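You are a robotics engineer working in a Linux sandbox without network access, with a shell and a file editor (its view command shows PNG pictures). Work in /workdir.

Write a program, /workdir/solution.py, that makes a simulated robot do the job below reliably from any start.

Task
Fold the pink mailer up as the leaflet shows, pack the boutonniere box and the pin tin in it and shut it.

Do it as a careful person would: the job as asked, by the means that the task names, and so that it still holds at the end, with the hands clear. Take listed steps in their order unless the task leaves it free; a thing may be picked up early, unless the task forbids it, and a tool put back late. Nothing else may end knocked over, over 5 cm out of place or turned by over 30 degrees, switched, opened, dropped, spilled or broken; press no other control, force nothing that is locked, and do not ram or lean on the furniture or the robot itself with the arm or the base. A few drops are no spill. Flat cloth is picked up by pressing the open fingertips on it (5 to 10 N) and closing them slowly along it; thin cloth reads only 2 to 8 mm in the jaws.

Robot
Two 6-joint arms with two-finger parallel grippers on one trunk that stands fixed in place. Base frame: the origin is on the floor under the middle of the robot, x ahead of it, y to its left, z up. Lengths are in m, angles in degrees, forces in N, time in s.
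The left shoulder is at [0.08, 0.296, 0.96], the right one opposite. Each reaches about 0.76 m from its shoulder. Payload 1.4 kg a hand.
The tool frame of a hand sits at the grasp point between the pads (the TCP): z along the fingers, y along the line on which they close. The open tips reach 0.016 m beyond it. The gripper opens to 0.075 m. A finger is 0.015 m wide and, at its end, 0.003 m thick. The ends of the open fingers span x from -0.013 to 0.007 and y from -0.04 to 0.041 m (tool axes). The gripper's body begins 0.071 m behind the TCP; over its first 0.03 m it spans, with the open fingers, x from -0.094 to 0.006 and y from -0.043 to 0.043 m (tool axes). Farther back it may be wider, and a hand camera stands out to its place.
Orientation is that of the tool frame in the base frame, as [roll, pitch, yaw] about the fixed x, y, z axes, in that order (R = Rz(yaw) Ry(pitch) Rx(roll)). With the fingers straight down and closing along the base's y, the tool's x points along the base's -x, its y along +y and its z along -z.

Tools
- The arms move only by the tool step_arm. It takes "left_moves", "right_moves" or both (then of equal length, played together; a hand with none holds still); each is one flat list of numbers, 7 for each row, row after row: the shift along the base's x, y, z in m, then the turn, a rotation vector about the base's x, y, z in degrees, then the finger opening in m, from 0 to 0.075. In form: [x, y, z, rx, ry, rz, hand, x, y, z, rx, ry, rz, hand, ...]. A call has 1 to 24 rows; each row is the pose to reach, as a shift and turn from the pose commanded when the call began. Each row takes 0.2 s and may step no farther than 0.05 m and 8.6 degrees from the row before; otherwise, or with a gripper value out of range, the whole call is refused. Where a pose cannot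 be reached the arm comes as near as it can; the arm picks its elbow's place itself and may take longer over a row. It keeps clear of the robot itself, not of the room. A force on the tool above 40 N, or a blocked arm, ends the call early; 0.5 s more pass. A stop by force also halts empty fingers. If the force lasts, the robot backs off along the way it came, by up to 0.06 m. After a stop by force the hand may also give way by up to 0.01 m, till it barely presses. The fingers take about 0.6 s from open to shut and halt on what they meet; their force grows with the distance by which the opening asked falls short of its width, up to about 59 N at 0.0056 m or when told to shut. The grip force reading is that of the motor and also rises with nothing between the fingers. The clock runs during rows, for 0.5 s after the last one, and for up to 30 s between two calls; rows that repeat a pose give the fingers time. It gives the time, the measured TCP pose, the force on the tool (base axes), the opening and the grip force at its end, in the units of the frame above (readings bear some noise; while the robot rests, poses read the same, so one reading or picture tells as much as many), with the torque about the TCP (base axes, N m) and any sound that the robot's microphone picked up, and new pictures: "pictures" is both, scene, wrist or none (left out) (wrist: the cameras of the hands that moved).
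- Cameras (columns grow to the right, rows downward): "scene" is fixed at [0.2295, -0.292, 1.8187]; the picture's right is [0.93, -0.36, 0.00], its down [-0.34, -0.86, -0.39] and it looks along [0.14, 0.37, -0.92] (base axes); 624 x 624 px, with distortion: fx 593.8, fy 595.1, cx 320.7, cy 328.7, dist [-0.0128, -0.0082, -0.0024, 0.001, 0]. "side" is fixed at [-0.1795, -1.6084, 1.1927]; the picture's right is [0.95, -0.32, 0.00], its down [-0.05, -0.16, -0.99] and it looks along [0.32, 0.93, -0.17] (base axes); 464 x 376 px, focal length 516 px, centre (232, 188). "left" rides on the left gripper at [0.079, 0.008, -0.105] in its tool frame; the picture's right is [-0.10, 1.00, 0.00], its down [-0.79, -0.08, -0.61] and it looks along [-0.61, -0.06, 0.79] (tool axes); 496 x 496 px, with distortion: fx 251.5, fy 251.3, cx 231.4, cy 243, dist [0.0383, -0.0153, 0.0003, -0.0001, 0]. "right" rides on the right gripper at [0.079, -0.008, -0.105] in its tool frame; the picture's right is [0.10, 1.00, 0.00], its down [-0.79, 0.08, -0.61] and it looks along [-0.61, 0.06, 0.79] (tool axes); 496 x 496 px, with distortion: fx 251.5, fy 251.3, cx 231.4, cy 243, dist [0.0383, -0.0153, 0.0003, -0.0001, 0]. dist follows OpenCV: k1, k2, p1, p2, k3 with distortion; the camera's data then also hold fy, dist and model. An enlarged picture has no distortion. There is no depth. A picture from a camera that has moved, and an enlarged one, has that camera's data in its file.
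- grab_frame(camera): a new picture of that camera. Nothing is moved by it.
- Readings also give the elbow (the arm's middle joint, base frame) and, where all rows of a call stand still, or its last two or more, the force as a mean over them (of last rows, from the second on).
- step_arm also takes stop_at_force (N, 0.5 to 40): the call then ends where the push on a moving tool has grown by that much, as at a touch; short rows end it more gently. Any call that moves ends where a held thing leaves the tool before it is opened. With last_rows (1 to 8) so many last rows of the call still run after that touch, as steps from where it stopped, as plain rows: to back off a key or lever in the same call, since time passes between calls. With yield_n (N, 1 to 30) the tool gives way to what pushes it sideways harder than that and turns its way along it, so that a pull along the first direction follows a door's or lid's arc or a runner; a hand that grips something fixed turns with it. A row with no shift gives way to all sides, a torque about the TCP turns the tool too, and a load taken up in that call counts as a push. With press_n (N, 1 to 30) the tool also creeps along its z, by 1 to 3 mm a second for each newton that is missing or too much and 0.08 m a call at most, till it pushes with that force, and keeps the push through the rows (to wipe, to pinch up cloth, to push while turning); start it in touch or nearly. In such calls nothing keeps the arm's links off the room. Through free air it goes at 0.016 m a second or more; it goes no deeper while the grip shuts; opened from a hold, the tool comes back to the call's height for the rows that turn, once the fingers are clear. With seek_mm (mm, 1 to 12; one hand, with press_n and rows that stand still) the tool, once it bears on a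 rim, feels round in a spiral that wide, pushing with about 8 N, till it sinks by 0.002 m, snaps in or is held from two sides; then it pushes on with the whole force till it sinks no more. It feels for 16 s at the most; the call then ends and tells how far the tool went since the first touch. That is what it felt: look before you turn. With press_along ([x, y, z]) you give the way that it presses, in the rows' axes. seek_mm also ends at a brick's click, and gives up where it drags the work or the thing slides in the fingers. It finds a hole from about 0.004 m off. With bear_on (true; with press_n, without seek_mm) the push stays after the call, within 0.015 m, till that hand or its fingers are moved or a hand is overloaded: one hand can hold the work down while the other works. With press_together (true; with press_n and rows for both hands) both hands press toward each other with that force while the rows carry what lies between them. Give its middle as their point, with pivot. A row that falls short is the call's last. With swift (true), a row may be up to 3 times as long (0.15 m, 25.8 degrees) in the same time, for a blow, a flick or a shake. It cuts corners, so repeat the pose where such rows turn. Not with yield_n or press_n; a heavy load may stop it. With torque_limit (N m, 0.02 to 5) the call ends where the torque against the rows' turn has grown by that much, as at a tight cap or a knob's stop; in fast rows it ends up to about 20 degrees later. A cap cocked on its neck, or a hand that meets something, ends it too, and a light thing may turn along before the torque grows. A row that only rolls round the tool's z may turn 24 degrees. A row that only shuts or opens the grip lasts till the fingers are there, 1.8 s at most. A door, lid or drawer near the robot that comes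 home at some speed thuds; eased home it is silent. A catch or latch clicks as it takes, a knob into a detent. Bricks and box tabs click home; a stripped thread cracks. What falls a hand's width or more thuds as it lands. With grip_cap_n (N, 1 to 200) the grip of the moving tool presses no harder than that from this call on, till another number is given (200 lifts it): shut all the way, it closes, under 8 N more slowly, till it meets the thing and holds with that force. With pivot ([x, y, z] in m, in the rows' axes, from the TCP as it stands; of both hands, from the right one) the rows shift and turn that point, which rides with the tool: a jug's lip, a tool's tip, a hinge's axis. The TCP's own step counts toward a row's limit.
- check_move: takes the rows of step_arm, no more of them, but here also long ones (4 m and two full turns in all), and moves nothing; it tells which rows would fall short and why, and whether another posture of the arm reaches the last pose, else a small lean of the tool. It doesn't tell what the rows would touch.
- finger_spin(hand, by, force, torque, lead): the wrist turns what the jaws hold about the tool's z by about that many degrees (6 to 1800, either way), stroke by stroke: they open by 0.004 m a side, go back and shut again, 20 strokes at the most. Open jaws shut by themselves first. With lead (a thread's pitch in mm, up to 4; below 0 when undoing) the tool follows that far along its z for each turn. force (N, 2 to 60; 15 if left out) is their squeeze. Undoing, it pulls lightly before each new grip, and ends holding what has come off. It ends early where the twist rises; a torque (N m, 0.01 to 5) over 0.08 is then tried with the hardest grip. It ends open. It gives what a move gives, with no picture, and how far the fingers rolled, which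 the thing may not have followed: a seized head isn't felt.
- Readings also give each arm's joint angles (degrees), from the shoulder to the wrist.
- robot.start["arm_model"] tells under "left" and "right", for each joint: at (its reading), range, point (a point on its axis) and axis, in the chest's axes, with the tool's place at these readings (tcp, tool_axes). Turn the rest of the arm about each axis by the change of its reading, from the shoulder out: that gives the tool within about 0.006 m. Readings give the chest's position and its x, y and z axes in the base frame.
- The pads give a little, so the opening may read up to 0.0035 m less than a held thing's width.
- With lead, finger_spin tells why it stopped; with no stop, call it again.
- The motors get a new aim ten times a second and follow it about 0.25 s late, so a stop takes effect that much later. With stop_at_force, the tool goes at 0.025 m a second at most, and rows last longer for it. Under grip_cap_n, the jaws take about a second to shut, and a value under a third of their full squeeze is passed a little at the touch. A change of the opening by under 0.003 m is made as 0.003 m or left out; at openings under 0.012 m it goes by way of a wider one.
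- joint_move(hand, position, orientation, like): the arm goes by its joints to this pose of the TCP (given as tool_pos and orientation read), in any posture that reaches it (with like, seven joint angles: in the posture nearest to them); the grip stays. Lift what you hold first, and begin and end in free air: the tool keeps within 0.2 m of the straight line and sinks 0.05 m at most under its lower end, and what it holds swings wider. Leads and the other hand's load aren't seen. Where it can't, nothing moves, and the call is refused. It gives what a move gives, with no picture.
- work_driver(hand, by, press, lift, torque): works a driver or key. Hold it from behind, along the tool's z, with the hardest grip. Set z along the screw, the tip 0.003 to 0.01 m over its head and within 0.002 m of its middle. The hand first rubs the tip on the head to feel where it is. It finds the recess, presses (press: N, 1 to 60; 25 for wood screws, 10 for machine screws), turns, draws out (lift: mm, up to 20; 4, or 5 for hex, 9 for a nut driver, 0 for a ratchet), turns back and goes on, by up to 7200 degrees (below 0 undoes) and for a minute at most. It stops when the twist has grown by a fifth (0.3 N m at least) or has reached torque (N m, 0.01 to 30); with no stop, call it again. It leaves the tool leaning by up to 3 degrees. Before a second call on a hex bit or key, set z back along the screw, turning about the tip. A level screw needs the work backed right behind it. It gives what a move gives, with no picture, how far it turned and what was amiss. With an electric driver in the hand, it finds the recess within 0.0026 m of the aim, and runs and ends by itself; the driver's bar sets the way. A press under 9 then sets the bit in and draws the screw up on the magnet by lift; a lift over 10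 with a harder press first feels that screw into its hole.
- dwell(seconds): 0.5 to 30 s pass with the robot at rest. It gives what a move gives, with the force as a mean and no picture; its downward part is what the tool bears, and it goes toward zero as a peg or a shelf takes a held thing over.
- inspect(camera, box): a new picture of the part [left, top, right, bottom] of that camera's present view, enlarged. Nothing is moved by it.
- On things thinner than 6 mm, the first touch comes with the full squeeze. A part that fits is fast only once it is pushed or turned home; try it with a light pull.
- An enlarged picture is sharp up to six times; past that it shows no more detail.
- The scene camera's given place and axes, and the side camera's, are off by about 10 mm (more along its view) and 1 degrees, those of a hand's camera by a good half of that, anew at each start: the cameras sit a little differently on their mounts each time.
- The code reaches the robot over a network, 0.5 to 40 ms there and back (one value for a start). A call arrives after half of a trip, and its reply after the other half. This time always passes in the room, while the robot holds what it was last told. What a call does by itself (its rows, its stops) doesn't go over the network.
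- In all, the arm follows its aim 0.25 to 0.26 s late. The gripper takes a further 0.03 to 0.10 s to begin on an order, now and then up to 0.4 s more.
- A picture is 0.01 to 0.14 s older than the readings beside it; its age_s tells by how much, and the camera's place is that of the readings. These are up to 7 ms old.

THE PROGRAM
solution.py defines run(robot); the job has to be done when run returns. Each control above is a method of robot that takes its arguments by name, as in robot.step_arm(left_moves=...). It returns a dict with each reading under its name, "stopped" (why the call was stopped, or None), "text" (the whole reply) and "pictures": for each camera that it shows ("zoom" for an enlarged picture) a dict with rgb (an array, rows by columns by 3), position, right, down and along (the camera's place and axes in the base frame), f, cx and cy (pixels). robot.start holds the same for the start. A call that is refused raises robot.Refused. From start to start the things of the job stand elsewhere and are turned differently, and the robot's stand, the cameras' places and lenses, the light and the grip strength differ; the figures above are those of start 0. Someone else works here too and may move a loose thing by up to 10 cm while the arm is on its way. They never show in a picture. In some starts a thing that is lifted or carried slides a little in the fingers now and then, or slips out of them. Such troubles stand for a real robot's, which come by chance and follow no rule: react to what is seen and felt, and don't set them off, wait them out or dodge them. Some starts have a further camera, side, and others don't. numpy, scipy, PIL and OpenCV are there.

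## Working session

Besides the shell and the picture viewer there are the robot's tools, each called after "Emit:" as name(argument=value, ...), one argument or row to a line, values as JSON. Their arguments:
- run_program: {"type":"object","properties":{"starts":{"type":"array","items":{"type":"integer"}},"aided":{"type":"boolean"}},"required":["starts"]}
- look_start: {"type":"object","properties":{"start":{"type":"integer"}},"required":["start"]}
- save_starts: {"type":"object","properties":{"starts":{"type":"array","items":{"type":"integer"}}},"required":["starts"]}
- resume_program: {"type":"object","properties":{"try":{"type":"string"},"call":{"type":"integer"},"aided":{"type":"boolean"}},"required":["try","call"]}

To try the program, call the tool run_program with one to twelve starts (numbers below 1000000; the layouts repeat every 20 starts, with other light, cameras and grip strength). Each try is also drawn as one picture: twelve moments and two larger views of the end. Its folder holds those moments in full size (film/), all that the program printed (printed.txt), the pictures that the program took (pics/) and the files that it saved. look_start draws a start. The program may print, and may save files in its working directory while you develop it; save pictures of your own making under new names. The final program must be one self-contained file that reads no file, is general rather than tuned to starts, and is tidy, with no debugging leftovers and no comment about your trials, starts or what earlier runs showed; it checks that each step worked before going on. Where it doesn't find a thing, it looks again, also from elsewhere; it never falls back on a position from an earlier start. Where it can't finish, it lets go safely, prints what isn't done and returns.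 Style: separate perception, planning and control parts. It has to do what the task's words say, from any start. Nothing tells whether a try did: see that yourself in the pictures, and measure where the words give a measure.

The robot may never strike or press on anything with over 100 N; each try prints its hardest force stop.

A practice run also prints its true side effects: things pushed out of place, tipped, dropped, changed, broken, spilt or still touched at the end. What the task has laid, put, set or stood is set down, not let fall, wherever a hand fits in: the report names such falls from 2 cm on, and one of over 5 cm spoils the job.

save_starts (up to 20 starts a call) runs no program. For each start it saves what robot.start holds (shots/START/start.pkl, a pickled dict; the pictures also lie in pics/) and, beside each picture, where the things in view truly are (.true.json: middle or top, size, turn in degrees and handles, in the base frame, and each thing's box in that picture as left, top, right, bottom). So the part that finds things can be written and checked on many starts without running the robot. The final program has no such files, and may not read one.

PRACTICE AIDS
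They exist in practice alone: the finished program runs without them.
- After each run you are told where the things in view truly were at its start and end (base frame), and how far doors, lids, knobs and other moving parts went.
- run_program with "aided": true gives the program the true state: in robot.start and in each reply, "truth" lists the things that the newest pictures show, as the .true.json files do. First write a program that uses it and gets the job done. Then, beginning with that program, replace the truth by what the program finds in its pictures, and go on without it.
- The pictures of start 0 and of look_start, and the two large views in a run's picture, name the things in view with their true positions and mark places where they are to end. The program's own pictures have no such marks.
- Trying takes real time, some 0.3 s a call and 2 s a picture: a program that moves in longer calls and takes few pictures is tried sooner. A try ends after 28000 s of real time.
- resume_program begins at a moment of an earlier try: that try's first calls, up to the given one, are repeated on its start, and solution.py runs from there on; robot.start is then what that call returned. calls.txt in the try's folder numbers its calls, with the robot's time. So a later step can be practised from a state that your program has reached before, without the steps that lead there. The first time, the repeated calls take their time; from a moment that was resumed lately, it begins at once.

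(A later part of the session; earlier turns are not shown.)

```bash
cd /workdir; cat src/e_job.py
```

```text
from d_control import *

# ======================================================================================
# The job
# ======================================================================================


class Unfinished(Exception):
    """A step could not be done."""


class Hands:
    """What all steps share: looking, going out and back, holding the card down, trying again."""

    def __init__(self, robot):
        self.belief = Belief({hand: Chain(robot.start, hand) for hand in SIDE})
        self.arms, self.eyes = Arms(robot, self.belief), Eyes(robot, self.belief)
        self.planner, self.holder = None, None

    def angle(self, hinge):
        return self.belief.angles[hinge]

    def about(self, hinge, doubt):
        return self.angle(hinge), self.angle(hinge) - doubt, self.angle(hinge) + doubt

    def picture(self, camera):
        return self.eyes.whole(camera, self.arms.reply)

    def look(self, *hands, shift=2.5, **doubts):
        return self.eyes.look(self.arms.reply, ["scene", *hands], shift, doubts)

    def glance(self, hand, shift=0.7, **doubts):
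        return self.eyes.look(self.arms.reply, [hand], shift, doubts)[0]

    def withdraw(self, *hands):
        """Up, and out to where the hand's camera overlooks the mailer."""
        ways, middle = {}, self.planner.home[1] if self.planner else 0
        for hand in hands:
            station = Aim(vec(380, middle + 225 * SIDE[hand], 175), jaws_along(hand, 35, 10), OPEN)
            ways[hand] = self.arms.way_over(hand, station, 175, WORLD)
        self.arms.play(ways, grip_cap_n=200)
        for hand in hands:
            self.arms.resync(hand)
            self.arms.trail[hand] = [self.arms.sent[hand]]

    def approach(self, hand, aim, height=150.0):
        """Go to an aim near the card and check from there that the card lies as believed."""
        self.arms.over(hand, aim, height)
        self.arms.move(hand, [aim] * 2)
        before = self.belief.pose
        self.glance(hand)
        if norm((self.belief.pose - before) * [1, 1, 3]) > 20:
            raise Blocked("the mailer has moved")

    @contextmanager
    def holding(self, hand, aim, force, lead_in=25.0, height=150.0):
        """Keep the card from sliding: a shut finger comes in along its axis and presses on it."""
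        aim = aim._replace(tip=aim.tip + standoff(aim.axes, UP))
        self.approach(hand, aim.back(lead_in), height)
        self.arms.move(hand, [aim.back(15)], step=12)
        aim = self.arms.touch(hand, aim)
        with self.pressing(hand, aim, force):
            yield
        self.arms.move(hand, [aim.plus(0, 0, 8).back(lead_in)], step=20)
        self.withdraw(hand)

    @contextmanager
    def pressing(self, hand, aim, force):
        force = vec(*force)
        self.arms.move(hand, [aim.pushing(force * k) for k in (0.25, 0.5, 0.75, 1)], step=6)
        self.holder = hand
        yield
        self.holder = None
        self.arms.move(hand, [aim.pushing(force * k) for k in (0.75, 0.5, 0.25, 0)], step=6)
        if not aim.width:
            self.arms.move(hand, [aim.plus(0, 0, 8)], step=5)

    def back_off(self, *hands):
        """After a mishap: the working hand goes back the way it came, then the one that holds."""
        for hand in sorted(hands, key=lambda hand: hand == self.holder):
            self.arms.retreat(hand)
        if self.holder in hands:
            self.holder = None

    def achieve(self, what, hand, act, check, good, enough=None, tries=3):
        """Act and look till the result is good; after the last try, enough will do."""
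        for _ in range(tries):
            if good():
                return
            try:
                act()
            except Blocked:
                self.back_off(hand)
            check()
        if not (enough or good)():
            raise Unfinished(what)

    def bend(self, what, hand, act, hinge, doubt, good, enough, **others):
        """Work a hinge till it rests at an angle that is good, or in the end at least enough."""
        self.achieve(what, hand, act, lambda: self.look(hand, **{hinge: doubt}, **others),
                     lambda: self.angle(hinge) >= good, lambda: self.angle(hinge) >= enough)


class Job(Hands):
    def __init__(self, robot):
        super().__init__(robot)
        self.places, self.first = {}, LEFT

    def steps(self):
        return [
            ("find the mailer", self.survey),
            ("slide the mailer before the robot", self.position),
            ("lift the lid", self.lift_lid),
            ("loosen the walls from the table", self.loosen_walls),
            ("fold up the back wall", self.back_wall),
            ("fold up the front wall", self.front_wall),
            ("fold in the first two ears", self.first_ears),
            ("fold in the other ears and roll the first side wall", self.first_side),
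            ("roll the second side wall", self.second_side),
            ("pack the boutonniere box", lambda: self.pack(BOX)),
            ("pack the pin tin", lambda: self.pack(TIN)),
            ("fold in the lid's wings", self.wings),
            ("tuck in and shut the lid", self.shut),
        ]

    # ---- Looking round

    def stand_aside(self):
        ways = {}
        for hand, s in SIDE.items():
            p, R, _ = self.arms.sent[hand]
            ways[hand] = [(vec(*p[:2], max(p[2], 965)), R, OPEN), (vec(170, 600 * s, 990), rz(60 * s) @ DOWN, OPEN)]
        self.arms.play(ways)

    def come_in(self):
        self.arms.play({hand: [(vec(360, 200 * s, 970), DOWN, OPEN)] for hand, s in SIDE.items()})

    def calibrate(self):
        """Show both hands' cameras the blank from several postures. Returns how well it fitted."""
        views = {hand: [] for hand in SIDE}
        for x, y, z, jaws, lean in [(360, 140, 130, jaws_across, (0, 0)), (420, 120, 70, jaws_across, (25, 10)),
                                    (400, 160, 90, jaws_across, (5, 45)), (420, 120, 150, jaws_along, (45, 0)),
                                    (360, 140, 70, jaws_along, (25, 25)), (380, 160, 70, jaws_along, (5, 0))]:
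            self.arms.play({hand: [(*Aim(vec(x, y * s, z), jaws(hand, *lean)).tool(WORLD), OPEN)] * 2
                            for hand, s in SIDE.items()}, picture=True)
            for hand in SIDE:
                views[hand].append(View(hand, self.arms.reply["pictures"][hand], self.arms.reply))
        for hand in SIDE:
            self.belief.see_fingertips(views[hand])
        shares = [[self.belief.see(view) for view in pair] for pair in zip(*views.values())]
        return np.median(shares, 0).min()

    def survey(self):
        blank = self.belief.clone()
        for _ in range(3):
            self.belief.adopt(blank)
            self.stand_aside()
            scene = self.picture("scene")
            self.belief.expect_pose(vec(400, 0, 0), 50, 20)
            self.belief.expect_pose(self.belief.search(scene, range(-180, 180, 5))[0], 12, 3)
            share = self.belief.see(scene)
            self.look(shift=0)
            self.come_in()
            if share > 0.4 and self.calibrate() > 0.5:
                break
            self.withdraw(*SIDE)
        else:
            raise Unfinished("the flat mailer is not to be seen")
        self.withdraw(*SIDE)
        self.belief.place(scene)
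        covers = [to_world(self.belief.pose, corner_points(name)) for name in NAMES]
        for thing in (BOX, TIN):
            self.places[thing] = find_thing(scene, thing, (450, 60), (320, 480))
            if self.places[thing] is None:
                self.locate(thing)
            covers.append(thing_points(thing, self.places[thing]))
        self.planner = Planner(self.belief, Room(scene, covers))
        self.look(*SIDE)

    def locate(self, thing):
        """Find the box or the tin on the table: as the arms stand, with them aside, then by hand."""
        hand, table = thing.packer, ((450, 60), (320, 480))
        place = find_thing(self.picture("scene"), thing, *table)
        if place is None:
            self.stand_aside()
            place = find_thing(self.picture("scene"), thing, *table)
            self.come_in()
            for x, y in ((400, 300), (500, 300), (400, 150)):
                if place is None:
                    self.arms.move(hand, [Aim(vec(x, y * SIDE[hand], 230), jaws_across(hand), OPEN)] * 2, WORLD)
                    place = find_thing(self.picture(hand), thing, (x + 40, y * SIDE[hand]), (200, 200))
            self.withdraw(*SIDE)
        if place is None:
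            raise Unfinished(f"the {thing.name} is not to be seen")
        self.places[thing] = place

    # ---- Carrying the box and the tin

    def holds(self, thing):
        return abs(self.arms.width(thing.packer) - thing.width) < 5

    def pick(self, thing, backs, obstacles=None):
        """Take a thing from the table and lift it a little. Returns the grasp and its lean back.
        Where the hand's camera cannot make it out, a second look from above has to do."""
        hand, arms, checked = thing.packer, self.arms, False
        for _ in range(5):
            place = self.places[thing]
            choices = [choice for choice in self.planner.grasps(thing, place, backs, obstacles)[:5] if choice[0] > -25]
            if self.planner.is_far(thing, place) and not (choices and choices[0][0] > 12):
                self.draw_in(thing)
                continue
            reached = (c for c in choices if arms.can_reach(hand, grasp(thing, place, *c[1:]), 175, WORLD))
            choice = next(reached, choices[0] if choices else None)
            if choice is None:
                raise Unfinished(f"the {thing.name} is out of reach")
            _, yaw, back = choice
            above = grasp(thing, place, yaw, back).plus(0, 0, 55)
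            arms.over(hand, above, 175, WORLD)
            arms.move(hand, [above] * 2, WORLD)
            view = self.picture(hand)
            self.belief.see(view)
            seen = find_thing(view, thing, place[:2], (50, 50))
            if seen is None and checked:
                seen = place
            if seen is not None:
                self.places[thing], turn = seen, wrap(seen[2] - place[2], 180)
                if norm(seen[:2] - place[:2]) > 25 or abs(turn) > 15:
                    continue
                aim = grasp(thing, seen, yaw + turn, back)
                arms.move(hand, [aim.plus(0, 0, 35), aim.plus(0, 0, 6)], WORLD, step=12)
                arms.settle(hand, aim, WORLD)
                arms.jaws(hand, thing.width - 16, 15)
                aim = aim._replace(jaws=thing.width - 16)
                if self.holds(thing):
                    arms.move(hand, [aim.plus(0, 0, 18)], WORLD, step=10)
                if self.holds(thing):
                    return aim, back
                arms.jaws(hand, OPEN)
            self.withdraw(hand)
            self.locate(thing)
            checked = norm(self.places[thing][:2] - place[:2]) < 8
        raise Unfinished(f"the {thing.name} could not be picked up")

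    def draw_in(self, thing):
        """Hook two fingertips behind a thing that lies too far out, and draw it nearer."""
        hand, arms = thing.packer, self.arms
        hook, drawn = self.planner.hook(thing, self.places[thing])
        arms.over(hand, hook.plus(0, 0, 40), 90, WORLD)
        arms.settle(hand, hook, WORLD)
        arms.move(hand, [drawn, drawn._replace(tip=(3 * drawn.tip + hook.tip) / 4).plus(0, 0, 45)], WORLD, step=10)
        self.withdraw(hand)
        self.look()
        self.locate(thing)

    def set_down(self, thing, aim, frame=None):
        """Lower a carried thing and let go. Returns whether it was still in the fingers."""
        hand, arms = thing.packer, self.arms
        aim = aim._replace(jaws=thing.width - 16)
        if self.holds(thing):
            arms.resync(hand)
            arms.move(hand, [aim.plus(0, 0, 12)], frame, step=12)
            arms.settle(hand, aim.plus(0, 0, 1), frame)
        held = self.holds(thing)
        arms.jaws(hand, thing.width + 8)
        arms.move(hand, [aim.opened(thing.width + 8).plus(0, 0, 85)], frame, step=12)
        self.withdraw(hand)
        return held

    def park(self, thing, spot):
        """Move a thing out of the way of the folding, to where it can be packed from."""
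        hand = thing.packer
        backs = [back for back in (-25, 0, 20, 35) if self.planner.grasps(thing, spot, [back])[0][0] > 0]
        aim, back = self.pick(thing, backs or [35])
        end = grasp(thing, spot, self.planner.grasps(thing, spot, [back])[0][1], back)._replace(jaws=aim.jaws)
        self.arms.move(hand, [aim.plus(0, 0, 22), end.plus(0, 0, 22)], WORLD, step=20, turn=6)
        self.places[thing] = spot
        if not self.set_down(thing, end, WORLD):
            self.locate(thing)

    def pack(self, thing):
        hand, arms = thing.packer, self.arms
        for _ in range(3):
            self.recentre()
            aim, _ = self.pick(thing, [35], self.planner.standing_card())
            berth = Aim(vec(*thing.berth, CARD + 0.5 + thing.hold), jaws_across(hand, 35), jaws=aim.jaws)
            beside = berth._replace(tip=vec(-8, 225 * SIDE[hand], thing.hold + 25))
            outward = max(0, 225 - SIDE[hand] * to_local(self.belief.pose, aim.tip)[1]) * SIDE[hand]
            way = [arms.row_for(hand, aim.plus(0, y, 25), WORLD) for y in (0, outward)]
            arms.play({hand: [*way, arms.row_for(hand, beside)]}, 20, 6)
            self.look()
            if self.holds(thing):
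                arms.move(hand, [beside.level(berth.tip[2] + 80), berth.plus(-6, 0, 80)], step=20)
                held = self.set_down(thing, berth)
            else:
                held = False
                arms.jaws(hand, OPEN)
                self.withdraw(hand)
            scene = self.look()[0]
            middle = to_world(self.belief.pose, [0, 0, 0])[:2]
            if held or find_thing(scene, thing, middle, (40, 60), CARD) is not None:
                return
            self.locate(thing)
        raise Unfinished(f"the {thing.name} is not in the mailer")

    # ---- Placing the flat blank

    def prise(self, flap, good=17):
        """Bend a flat flap up far enough for a finger to get under it."""
        _, back, hand = self.planner.prise(flap, self.belief.pose, self.belief.angles)
        (path, span), arms, top = prise_path(flap, hand, back), self.arms, 34

        def act():
            self.approach(hand, path(-2.5).plus(0, 0, 35), 60 if arms.here(hand).tip[2] < 100 else 150)
            z = arms.touch(hand, path(-2.5)).tip[2]

            def at(roll, width, jaws, force=20):
                return path(roll).level(z)._replace(width=width, jaws=jaws, force=(0, 0, -force))

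            arms.move(hand, [at(-2.5, OPEN, OPEN, 10), at(-2.5, OPEN, OPEN)])
            arms.move(hand, [at(-2.5, span, span - 8)] * 5, grip_cap_n=10)
            width, roll = arms.width(hand), -2.5
            if width > span - 6:
                arms.move(hand, [at(a, width - a / 25, span - 14) for a in np.linspace(roll, top, 7)[1:]])
< truncated lines 324-501 >
...belief.pose, goal, 4)
                self.arms.play({hand: [self.arms.row_for(hand, aim.plus(0, 0, 2), pose) for pose in way]}, 10, 3)
                self.belief.expect_pose(goal, 8, 4)
            self.look(*SIDE, **{} if "F" in self.eyes.fixed else {"F": (front + 3, front - 10, 100)})

    # ---- Ears and side walls

    def base_held(self, hand):
        return self.holding(hand, Aim(vec(-7, 42 * SIDE[hand], CARD), jaws_across(hand, 29, 10)), (0, 0, -22), 100)

    def ear(self, hand, wall):
        arms, s, ear = self.arms, SIDE[hand], hand[0] + wall + "E"

        def act():
            path, start = ear_path(hand, wall, self.belief.angles), self.angle(ear)
            entry = path(start).plus(12 if wall == "B" else -14, 0, 0)
            self.approach(hand, entry.plus(-10, 45 * s, 0) if wall == "B" else entry.plus(0, 0, 30))
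            arms.move(hand, [entry], step=10)
            lead = arms.follow(hand, path, [start, *np.linspace(start + 10, 157, 13)])
            arms.wait(10)
            arms.ease_back(hand, path, range(147, 70, -10), lead)
            arms.move(hand, [path(72).back(20).plus(0, 0, 60)], step=12)
            self.withdraw(hand)

        now = self.angle(wall)
        self.bend("an ear does not stay in", hand, act, ear, (92, -30, 120), 72, 55, **{wall: (now - 3, now - 18, 96)})

    def first_ears(self):
        self.recentre()
        if min(self.angle(self.first[0] + ear) for ear in ("FE", "BE")) < 72:
            with self.base_held(OTHER[self.first]):
                for wall in "FB":
                    self.ear(self.first, wall)

    def square_walls(self, hand):
        """Bring back and front wall upright, for a side wall closes only over square ears."""
        arms, s = self.arms, SIDE[hand]

        def pull_back():
            axes = jaws_along(hand, 38, 12)

            def at(wall, lid):
                return Aim(on_panel({"B": wall, "L": lid}, "K", [276, 50 * s, 0]), axes, 50, -near_finger(axes))

            wall, lid = self.angle("B"), self.angle("L")
            arms.move(hand, [at(90, 0)._replace(tip=vec(0, 200 * s, 280))])
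            arms.over(hand, at(wall, lid).plus(16, 0, 0), 280)
            arms.move(hand, [at(min(wall + 3, 88), lid), at(88, lid + 2), at(91, lid + 10)], step=5)
            arms.wait(3)
            arms.move(hand, [at(86, lid)], step=3)
            arms.move(hand, [at(86, lid).plus(0, 0, 45)], step=10)
            arms.move(hand, [at(90, 0)._replace(tip=vec(-30, 200 * s, 260))])
            self.withdraw(hand)

        def push_front():
            def at(a):
                axes = jaws_along(hand, 28, 28)
                return Aim(on_panel({"F": a}, "F", [-108, 60 * s, 0]) + standoff(axes, outside({"F": a}, "F")), axes)

            entry = at(self.angle("F")).plus(-12, 0, 0)
            self.approach(hand, entry)
            arms.move(hand, [at(90).plus(10, -4 * s, 4)], step=4)
            arms.wait(3)
            arms.move(hand, [entry], step=3)
            self.withdraw(hand)

        self.bend("the back wall leans out", hand, pull_back, "B", (90, 66, 102), 86, 80)
        self.bend("the front wall leans out", hand, push_front, "F", (91, 66, 104), 86, 80)

    def side_wall(self, hand):
        """Three passes: stand the outer wall up, crease its top, roll the inner wall into its slots."""
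        arms, s = self.arms, SIDE[hand]
        outer, top, inner = (hand[0] + k for k in "OTI")

        def folds():
            return [self.angle(k) for k in (outer, top, inner)]

        def stand_up():
            path = wall_path(hand, raise_stages(self.angle(inner)))
            self.approach(hand, path(0).plus(0, 18 * s, 22))
            arms.settle(hand, path(0).plus(0, 18 * s, 2))
            arms.move(hand, [path(0).plus(0, 0, 1)], step=5)
            lead = arms.follow(hand, path, np.arange(0.5, 4.1, 0.5))
            arms.wait(3)
            arms.ease_back(hand, path, (3.5, 3, 2.5, 2, 1.6), lead)
            arms.move(hand, [path(1.6).plus(0, 25 * s, 0)] * 2)

        def crease():
            path = wall_path(hand, crease_stages(*folds()))
            self.near(hand, path(0).plus(0, 20 * s, 0))
            arms.settle(hand, path(0))
            lead = arms.follow(hand, path, np.arange(1, 7.1, 0.5), most=24)
            arms.wait(5)
            arms.move(hand, [path(7).plus(*lead * k) for k in (0.8, 0.6)], step=5)
            arms.ease_back(hand, path, np.arange(7.5, 12.1, 0.5), lead * 0.6)
            arms.move(hand, [path(12).plus(0, 20 * s, 20)] * 2)

        def roll():
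            path = wall_path(hand, roll_stages(*folds()))
            self.near(hand, path(0).back(35))
            arms.settle(hand, path(0))
            arms.follow(hand, path, np.arange(1, 8.1, 0.5), most=12)
            astride = Aim(vec(-12, 84.8 * s, path(8).tip[2]), path(8).axes, 18)
            self.latch(hand, astride)
            astride = arms.here(hand).opened(min(OPEN, max(26, arms.width(hand) + 8)))
            arms.jaws(hand, astride.width)
            arms.resync(hand)
            arms.move(hand, [astride, astride.plus(0, 0, 70)], step=15)
            self.withdraw(hand)

        def check_roll():
            if "click" in arms.heard:
                self.belief.expect(top, 80, 3)
                self.look(hand, **{outer: (90, 80, 94), inner: (99, 85, 110)})
            else:
                self.belief.expect(top, 45, 8)
                self.look(hand, **{outer: (52, 20, 94), inner: (65, 0, 134)})

        def latched():
            return self.angle(outer) > 83 and self.angle(top) + self.angle(inner) > 166

        def check_crease():
            self.belief.expect(top, 40, 5)
            self.look(hand, **{outer: (42, 10, 70), inner: (30, -30, 60)})
            self.belief.loosen(**{top: 20, inner: 20})
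            self.look(hand, shift=0)

        self.belief.loosen(**{top: 2})
        self.bend("a side wall does not stand up", hand, stand_up, outer, (46, 0, 70), 30, 22,
                  **{inner: (self.angle(inner) + 7, 0, 50)})
        self.achieve("the top of a side wall is not creased", hand, crease, check_crease,
                     lambda: self.angle(top) > 36, lambda: self.angle(top) + self.angle(inner) > 52, tries=2)
        self.achieve("a side wall's tabs do not hold", hand, roll, check_roll, latched)
        square = {outer: 90, "F": 90, "B": 89.5, hand[0] + "FE": 90, hand[0] + "BE": 90}
        for hinge, angle in (square | {top: 80, inner: 99}).items():
            self.belief.expect(hinge, angle, 0.7)
            self.eyes.fixed.add(hinge)

    def near(self, hand, aim):
        """Go to an aim beside the mailer: straight if the hand is there already, else from above."""
        if norm(self.arms.tip(hand) - aim.tip) > 110:
            self.approach(hand, aim)
        self.arms.move(hand, [aim], step=15)
        self.arms.resync(hand)

    def latch(self, hand, astride):
        """Pinch the two walls together, then draw the inner one down till its tabs click."""
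        arms = self.arms
        arms.heard = ""
        for _ in range(4):
            arms.move(hand, [astride], step=6)
            if arms.jaws(hand, 2, 9) > 24:
                break
            if arms.width(hand) > 10.8:
                arms.jaws(hand, 2, 35)
                arms.jaws(hand, 15)
                arms.jaws(hand, 2, 9)
            pinch = arms.here(hand)
            arms.resync(hand)
            for force in (6, 12, 18, 24, 30):
                done = "click" in arms.heard
                arms.move(hand, [pinch.pushing((0, 0, -force))], step=4)
                if done:
                    break
            arms.move(hand, [pinch], step=5)
            arms.jaws(hand, 18)
            if "click" in arms.heard:
                break

    def top_held(self, hand):
        """Pressing on a side wall's top also seats its tabs."""
        s = SIDE[hand]
        return self.holding(hand, Aim(vec(-5, 85 * s, 68), jaws_across(hand, 5, 28)), (0, -6 * s, -29), 35)

    def first_side(self):
        hand = OTHER[self.first]
        self.recentre()
        if hand[0] + "O" not in self.eyes.fixed:
            with self.base_held(self.first):
                for wall in "FB":
                    self.ear(hand, wall)
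                if self.angle(hand[0] + "O") < 20:
                    self.square_walls(hand)
                self.side_wall(hand)

    def second_side(self):
        hand, arms, wing = self.first, self.arms, self.first[0] + "W"

        def flatten_wing():
            path = unwing_path(hand, self.belief.angles)
            self.approach(hand, path(0).plus(-15, 0, 0).back(30))
            arms.move(hand, [path(0).plus(-15, 0, 0)])
            lead = arms.follow(hand, path, np.linspace(0, 1, 6), most=22)
            arms.wait(5)
            arms.ease_back(hand, path, (0.8, 0.6, 0.4, 0.2), lead)
            arms.move(hand, [path(0.2).back(60)], step=10)
            self.withdraw(hand)

        self.recentre()
        if hand[0] + "O" not in self.eyes.fixed:
            with self.base_held(OTHER[hand]):
                self.achieve("a wing stands in the side wall's way", hand, flatten_wing,
                             lambda: self.look(hand, L=self.about("L", 12), **{wing: (-4, -24, 34)}),
                             lambda: self.angle(wing) < 4, lambda: self.angle(wing) < 10)
                self.side_wall(hand)

    # ---- The lid

    def wings(self):
        arms = self.arms
        self.recentre()
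        for hand, s in SIDE.items():
            wing = hand[0] + "W"

            def act():
                path, start = wing_path(hand, self.belief.angles), self.angle(wing)
                self.approach(hand, path(start).plus(16, 45 * s, 20), 170)
                arms.move(hand, [path(start).plus(16, 0, 0)], step=12)
                arms.settle(hand, path(start).plus(4, 0, 0))
                lead = arms.follow(hand, path, np.linspace(start + 8, 157, 15), most=16)
                arms.wait(10)
                arms.ease_back(hand, path, range(147, 70, -10), lead)
                arms.move(hand, [path(72).plus(0, 50 * s, 20)], step=12)
                self.withdraw(hand)

            if self.angle(wing) < 87:
                with self.front_gripped(OTHER[hand]) as aim, \
                        self.pressing(OTHER[hand], aim, (0, 4.5 * s, -14)):
                    self.bend("a wing does not stay in", hand, act, wing, (92, -14, 116), 87, 80, L=self.about("L", 12))

    def shut(self):
        hand, arms = LEFT, self.arms

        def crease_tuck():
            grip = tuck_grip(hand, self.angle("L"), self.angle("K")).opened(50)
            arms.move(hand, [grip.back(70).plus(0, 60, 0), grip.back(70)])
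            arms.resync(hand)
            arms.move(hand, [grip.back(70)] * 2)
            self.glance(hand)
            lid, tuck = self.angle("L"), self.angle("K")
            arms.settle(hand, tuck_grip(hand, lid, tuck).opened(50))
            if 1 < arms.jaws(hand, 0, 30) < 7:
                arms.move(hand, [tuck_grip(hand, lid - 12 * u, tuck + (92 - tuck) * u) for u in np.linspace(0, 1, 14)[1:]])
                arms.wait(10)
                arms.move(hand, [tuck_grip(hand, lid - 12 * u, 55 + 37 * u) for u in np.linspace(1, 0, 7)[1:]])
                tuck = 55
            arms.jaws(hand, 40)
            arms.move(hand, [tuck_grip(hand, lid, tuck).opened(40).back(70)] * 2, step=15)
            arms.resync(hand)

        def swing():
            path = shut_path(hand, self.angle("L"), self.angle("K"))
            arms.move(hand, [path(0).plus(0, 0, 55)])
            arms.resync(hand)
            arms.move(hand, [path(0).plus(0, 0, 20)], step=15)
            arms.settle(hand, path(0).plus(0, 0, 4))
            lead = arms.follow(hand, path, np.arange(0, 10.1, 0.5), most=14, gain=0.6)
            path = lid_home_path(hand, path(10).width)
            arms.follow(hand, path, (72, 74, 76, 78, 82, 86, 89, 90), most=8, gain=0.5, lead=lead / 2)
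            arms.wait(2)
            arms.move(hand, [path(90).pushing((0, 0, 0)).plus(0, 0, up) for up in (4, 20, 100)], step=10)
            self.withdraw(hand)

        def press():
            def at(a):
                return Aim(on_panel({"B": 90.5, "L": a}, "L", [215, 0, -2]), jaws_across(hand, 15, 15))

            start = self.angle("L")
            self.approach(hand, at(start).plus(0, 0, 30))
            for a, force in zip(np.linspace(min(start + 5, 90), 90, 5), (2, 4, 6, 9, 12)):
                arms.move(hand, [at(a).pushing((0, 0, -force))], step=4)
            arms.wait(8)
            arms.move(hand, [at(90).plus(0, 0, 5)], step=5)
            self.withdraw(hand)

        def check_swing():
            self.belief.expect("K", 90, 8)
            self.look(hand, L=(88, 0, 94))
            if self.angle("L") < 70:
                self.look(hand, K=(70, 30, 120))

        self.recentre()
        with self.top_held(hand):
            arms.wait(1)
        with self.top_held(OTHER[hand]):
            self.bend("the tuck is not creased", hand, crease_tuck, "K", (53, -6, 76), 44, 36, L=self.about("L", 14))
            self.achieve("the tuck is not inside the front wall", hand, swing, check_swing, lambda: self.angle("L") > 70)
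            self.achieve("the lid is not quite shut", hand, press, check_swing, lambda: self.angle("L") > 87.5,
                         lambda: self.angle("L") > 84)
        arms.wait(5)
        self.look(*SIDE, L=(90, 40, 94))
        if self.angle("L") < 84:
            raise Blocked("the lid has sprung up")

    # ---- All of it

    def find_again(self):
        """Look with every hinge in doubt that is not latched; if that fails, with the arms aside."""
        doubts = {k: (a, a - 30, min(a + 20, 120)) for k, a in self.belief.angles.items()
                  if k not in self.eyes.fixed and k[1:] != "T" and abs(a) > 4}
        try:
            self.look(*SIDE, shift=8, **doubts)
        except Lost:
            self.stand_aside()
            try:
                self.look(shift=8, **doubts)
            finally:
                self.come_in()
                self.withdraw(*SIDE)

    def do(self, step):
        """Run a step; after a mishap, back off, look, and take the step up again."""
        reason = None
        for _ in range(5):
            try:
                if reason and self.planner:
                    self.find_again()
                return step()
            except Mishap as why:
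                reason = why
                self.back_off(*SIDE)
        raise Unfinished(reason)


def run(robot):
    job = Job(robot)
    steps = job.steps()
    for index, (_, step) in enumerate(steps):
        try:
            job.do(step)
        except (Unfinished, robot.Refused) as why:
            with suppress(robot.Refused):
                job.back_off(*SIDE)
            print(f"Stopped: {why}. Not done:", "; ".join(name for name, _ in steps[index:]))
            return
    print("The mailer is folded, packed and shut.")
```

```bash
cd /workdir; sed -n 322,503p src/e_job.py
```

```text
            if width > span - 6:
                arms.move(hand, [at(a, width - a / 25, span - 14) for a in np.linspace(roll, top, 7)[1:]])
                arms.wait(4)
                roll = top
            rolls = np.linspace(roll, min(roll, top - 20), 4)
            arms.move(hand, [at(roll, 70, OPEN)] * 2 + [at(a, OPEN, OPEN, f) for a, f in zip(rolls[1:], (12, 6, 0))],
                      grip_cap_n=200)
            arms.move(hand, [at(rolls[-1], OPEN, OPEN, 0).plus(0, 0, 4)], step=4)
            arms.move(hand, [path(rolls[-1]).plus(0, 0, 30), path(-2.5).plus(0, 0, 55), path(-2.5).plus(0, 0, 55)], step=15)
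            arms.resync(hand)

        if self.angle(flap) < good:
            self.achieve("a flap does not come off the table", hand, act,
                         lambda: self.look(hand, **{flap: (min(self.angle(flap) + 9, 22), 0, 34)}),
                         lambda: self.angle(flap) >= good, lambda: self.angle(flap) >= RAISED, tries=4)
            self.withdraw(hand)

    def scoop(self, flap, back):
        """Take a raised side flap by its faces. Returns whether it is in the jaws."""
        hand, arms, s = side_of(flap), self.arms, SIDE[side_of(flap)]

        def at(u, *shift):
            aim = scoop_path(flap, self.angle(flap), back)(u).plus(*shift)
            return aim.riding(PANELS[flap][0], {}, self.belief.angles)

        self.approach(hand, at(0, 0, 28 * s, 25))
        arms.settle(hand, at(0, 0, 28 * s, 1))
        arms.move(hand, [at(u, 0, 0, 0) for u in np.linspace(0, 1, 6)], step=5)
        return 1 < arms.jaws(hand, 0, 25) < 7

    def drag(self, slide):
        """Slide the mailer along the table by a flap."""
        hand, arms, flap = side_of(slide.flap), self.arms, slide.flap
        for _ in range(2 if self.scoop(flap, slide.hold_back) else 0):
            held, start = arms.here(hand), self.belief.pose
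            arms.resync(hand)
            arms.play({hand: [arms.row_for(hand, held, pose) for pose in glide(start, slide.goal, 6)]}, 10, 2.5)
            self.belief.expect_pose(slide.goal, 8, 4)
            self.look(**{flap: (40, 20, 52)})
            if self.lies_at(slide.goal, 6, 2):
                break
        arms.jaws(hand, 8)
        path = scoop_path(flap, 20, slide.hold_back)
        arms.move(hand, [path(u) for u in (0.75, 0.5, 0.25, 0)] + [path(0).plus(0, 35 * SIDE[hand], 3)], step=6)
        self.withdraw(hand)
        self.look(*SIDE, shift=6, **{flap: (24, 0, 40)})

    def lies_at(self, goal, shift, turn):
        return near_pose(self.belief.pose, goal, shift, turn)

    def position(self):
        for _ in range(5):
            self.first, slide, moves = self.planner.arrange(self.belief.pose, self.belief.angles, self.places)
            for thing, spot in moves.items():
                self.park(thing, spot)
            if slide is None:
                return
            self.prise(slide.flap)
            self.drag(slide)
            scene = self.picture("scene")
            for thing, place in self.places.items():
                seen = find_thing(scene, thing, place[:2], (120, 120))
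                self.places[thing] = place if seen is None else seen
        raise Unfinished("the blank does not lie where it can be folded")

    # ---- Back and front wall

    def swing_lid(self, top, seconds, rest):
        """Push the lid from behind to an angle, hold it there, and let it come back to rest."""
        hand, arms, wall = self.first, self.arms, self.angle("B")
        path, beside, start = behind_lid(hand, wall)
        self.approach(hand, beside.level(max(beside.tip[2], 40)))
        arms.settle(hand, beside)
        arms.move(hand, [path(a) for a in np.linspace(start, max(start, wall - 12), 4)], step=10)
        lead = arms.follow(hand, path, [*np.linspace(wall, top, 10), top, top], most=32)
        arms.wait(seconds)
        arms.ease_back(hand, path, np.linspace(top - 9, rest - 22, 9), lead)
        arms.move(hand, [path(rest - 22).plus(0, 135 * SIDE[hand], 0)], step=20)
        self.belief.loosen(lBE=3, rBE=3)
        self.withdraw(hand)

    def lift_lid(self):
        """The lid is lifted by a wing till it stays ajar, then pushed on from behind. That gives
        the back wall its first crease. A side flap is raised beforehand, as a handle for later."""
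        hand, arms, s = self.first, self.arms, SIDE[self.first]
        wing = hand[0] + "W"

        def lift():
            back, top = self.planner.lift(wing, self.belief.pose)
            if self.scoop(wing, back):
                path = lift_path(arms.here(hand), wing, self.belief.angles)
                arms.resync(hand)
                lead = arms.follow(hand, path, np.linspace(self.angle("B") + 8, top, 9), most=12)
                arms.wait(8)
                arms.ease_back(hand, path, np.linspace(top - 9, top / 2 - 8, 5), lead)
            arms.jaws(hand, 24)
            arms.move(hand, [arms.here(hand).back(60)], step=8)
            self.withdraw(hand)
            self.belief.loosen(**dict.fromkeys(("L", "K", "lBE", "rBE", OTHER[hand][0] + "W"), 2))

        if self.angle("B") < 18:
            if max(self.angle("lI"), self.angle("rI")) < RAISED:
                self.prise(OTHER[hand][0] + "I")
            self.prise(wing)
        if self.angle("B") < 40:
            with self.holding(OTHER[hand], Aim(vec(-18, -18 * s, CARD), jaws_along(OTHER[hand], 14, 17)), (0, 0, -20)):
                self.bend("the lid does not stay ajar", hand, lift, "B", (27, 0, 50), 18, 14, **{wing: (32, 0, 56)})
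                self.bend("the lid does not stay up", hand, lambda: self.swing_lid(108, 5, 52), "B", (52, 10, 76), 40, 34,
                          **{wing: (32, 0, 56)})

    def bring_out(self, x, shift, turn):
        """Slide the mailer by a side flap to a distance before the robot, if it is so far off that."""
        goal = self.planner.farthest(self.belief.pose, vec(x, *self.planner.home[1:]), self.belief.angles)
        goal[0] = max(goal[0], x - 20)
        for _ in range(3):
            if not self.lies_at(goal, shift, turn):
                flaps = [flap for flap in ("lI", "rI") if self.angle(flap) >= RAISED] or ("lI", "rI")
                slide = self.planner.slides(self.belief.pose, goal, self.belief.angles, flaps)[0][1]
                self.prise(slide.flap, RAISED)
                self.drag(slide)

    def loosen_walls(self):
        self.bring_out(LID_PLACE, 11, 5)
        for flap in ("lI", "rI", "F"):
            self.prise(flap)

    def back_wall(self):
        """Card springs back, so each wall is folded far past square and held there a while."""
        hand, s = self.first, SIDE[self.first]
        if self.angle("B") < 85:
            self.bring_out(LID_PLACE, 30, 8)
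            with self.holding(OTHER[hand], Aim(vec(0, -146 * s, CARD), jaws_across(OTHER[hand], 15, 36)), (0, 0, -24)):
                self.bend("the back wall does not stay up", hand, lambda: self.swing_lid(151, 25, 86), "B", (88, 40, 104),
                          85, 78, L=(0, -40, 12), lBE=(-14, -26, 2), rBE=(-14, -26, 2))

    def front_wall(self):
        hand, arms, s = self.first, self.arms, SIDE[self.first]

        def act():
            start = self.angle("F")
            path = front_path(hand, start)
            self.approach(hand, path(start).plus(-18, 0, 25))
            arms.settle(hand, path(start).plus(-18, 0, 1))
            arms.move(hand, [path(start).plus(-2, 0, 0)], step=5)
            lead = arms.follow(hand, path, [*np.arange(start, 60, 6), *np.linspace(max(65, start), 148, 10)])
            arms.wait(20)
            arms.ease_back(hand, path, range(140, 60, -10), lead)
            arms.move(hand, [path(65).plus(-20, 0, 40)], step=10)
            self.withdraw(hand)

        if self.angle("F") < 74:
            self.bring_out(self.planner.home[0], 12, 4)
            with self.holding(OTHER[hand], Aim(vec(24, -60 * s, CARD), jaws_along(OTHER[hand], 40, 16)), (0, 0, -26), 60):
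                self.bend("the front wall does not stay up", hand, act, "F", (81, 0, 100), 74, 66,
                          lFE=(-18, -36, 6), rFE=(-18, -36, 6))

    @contextmanager
    def front_gripped(self, hand):
        """Hold the front wall by its faces, from above."""
        arms = self.arms
        aim = Aim(on_panel(self.belief.angles, "F", [-97, 30 * SIDE[hand], CARD / 2]), jaws_along(hand, 35), 30)
        self.approach(hand, aim.plus(0, 0, 50))
        arms.settle(hand, aim)
        if not 1 < arms.jaws(hand, 0, 45) < 7:
            raise Blocked("the front wall was missed")
        arms.resync(hand)
        yield aim._replace(jaws=0)
        arms.jaws(hand, 30)
        arms.move(hand, [arms.here(hand).plus(0, 0, 60)], step=15)
        self.withdraw(hand)

    def recentre(self):
        """Slide the mailer back by its front wall if it has wandered."""
        goal = self.planner.farthest(self.belief.pose, self.planner.home, self.belief.angles)
        for _ in range(2):
            if self.lies_at(goal, 18, 6):
                break
            hand, front = LEFT if self.belief.pose[1] > goal[1] + 40 else RIGHT, self.angle("F")
            with self.front_gripped(hand) as aim:
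                way = glide(self.belief.pose, goal, 4)
                self.arms.play({hand: [self.arms.row_for(hand, aim.plus(0, 0, 2), pose) for pose in way]}, 10, 3)
                self.belief.expect_pose(goal, 8, 4)
```

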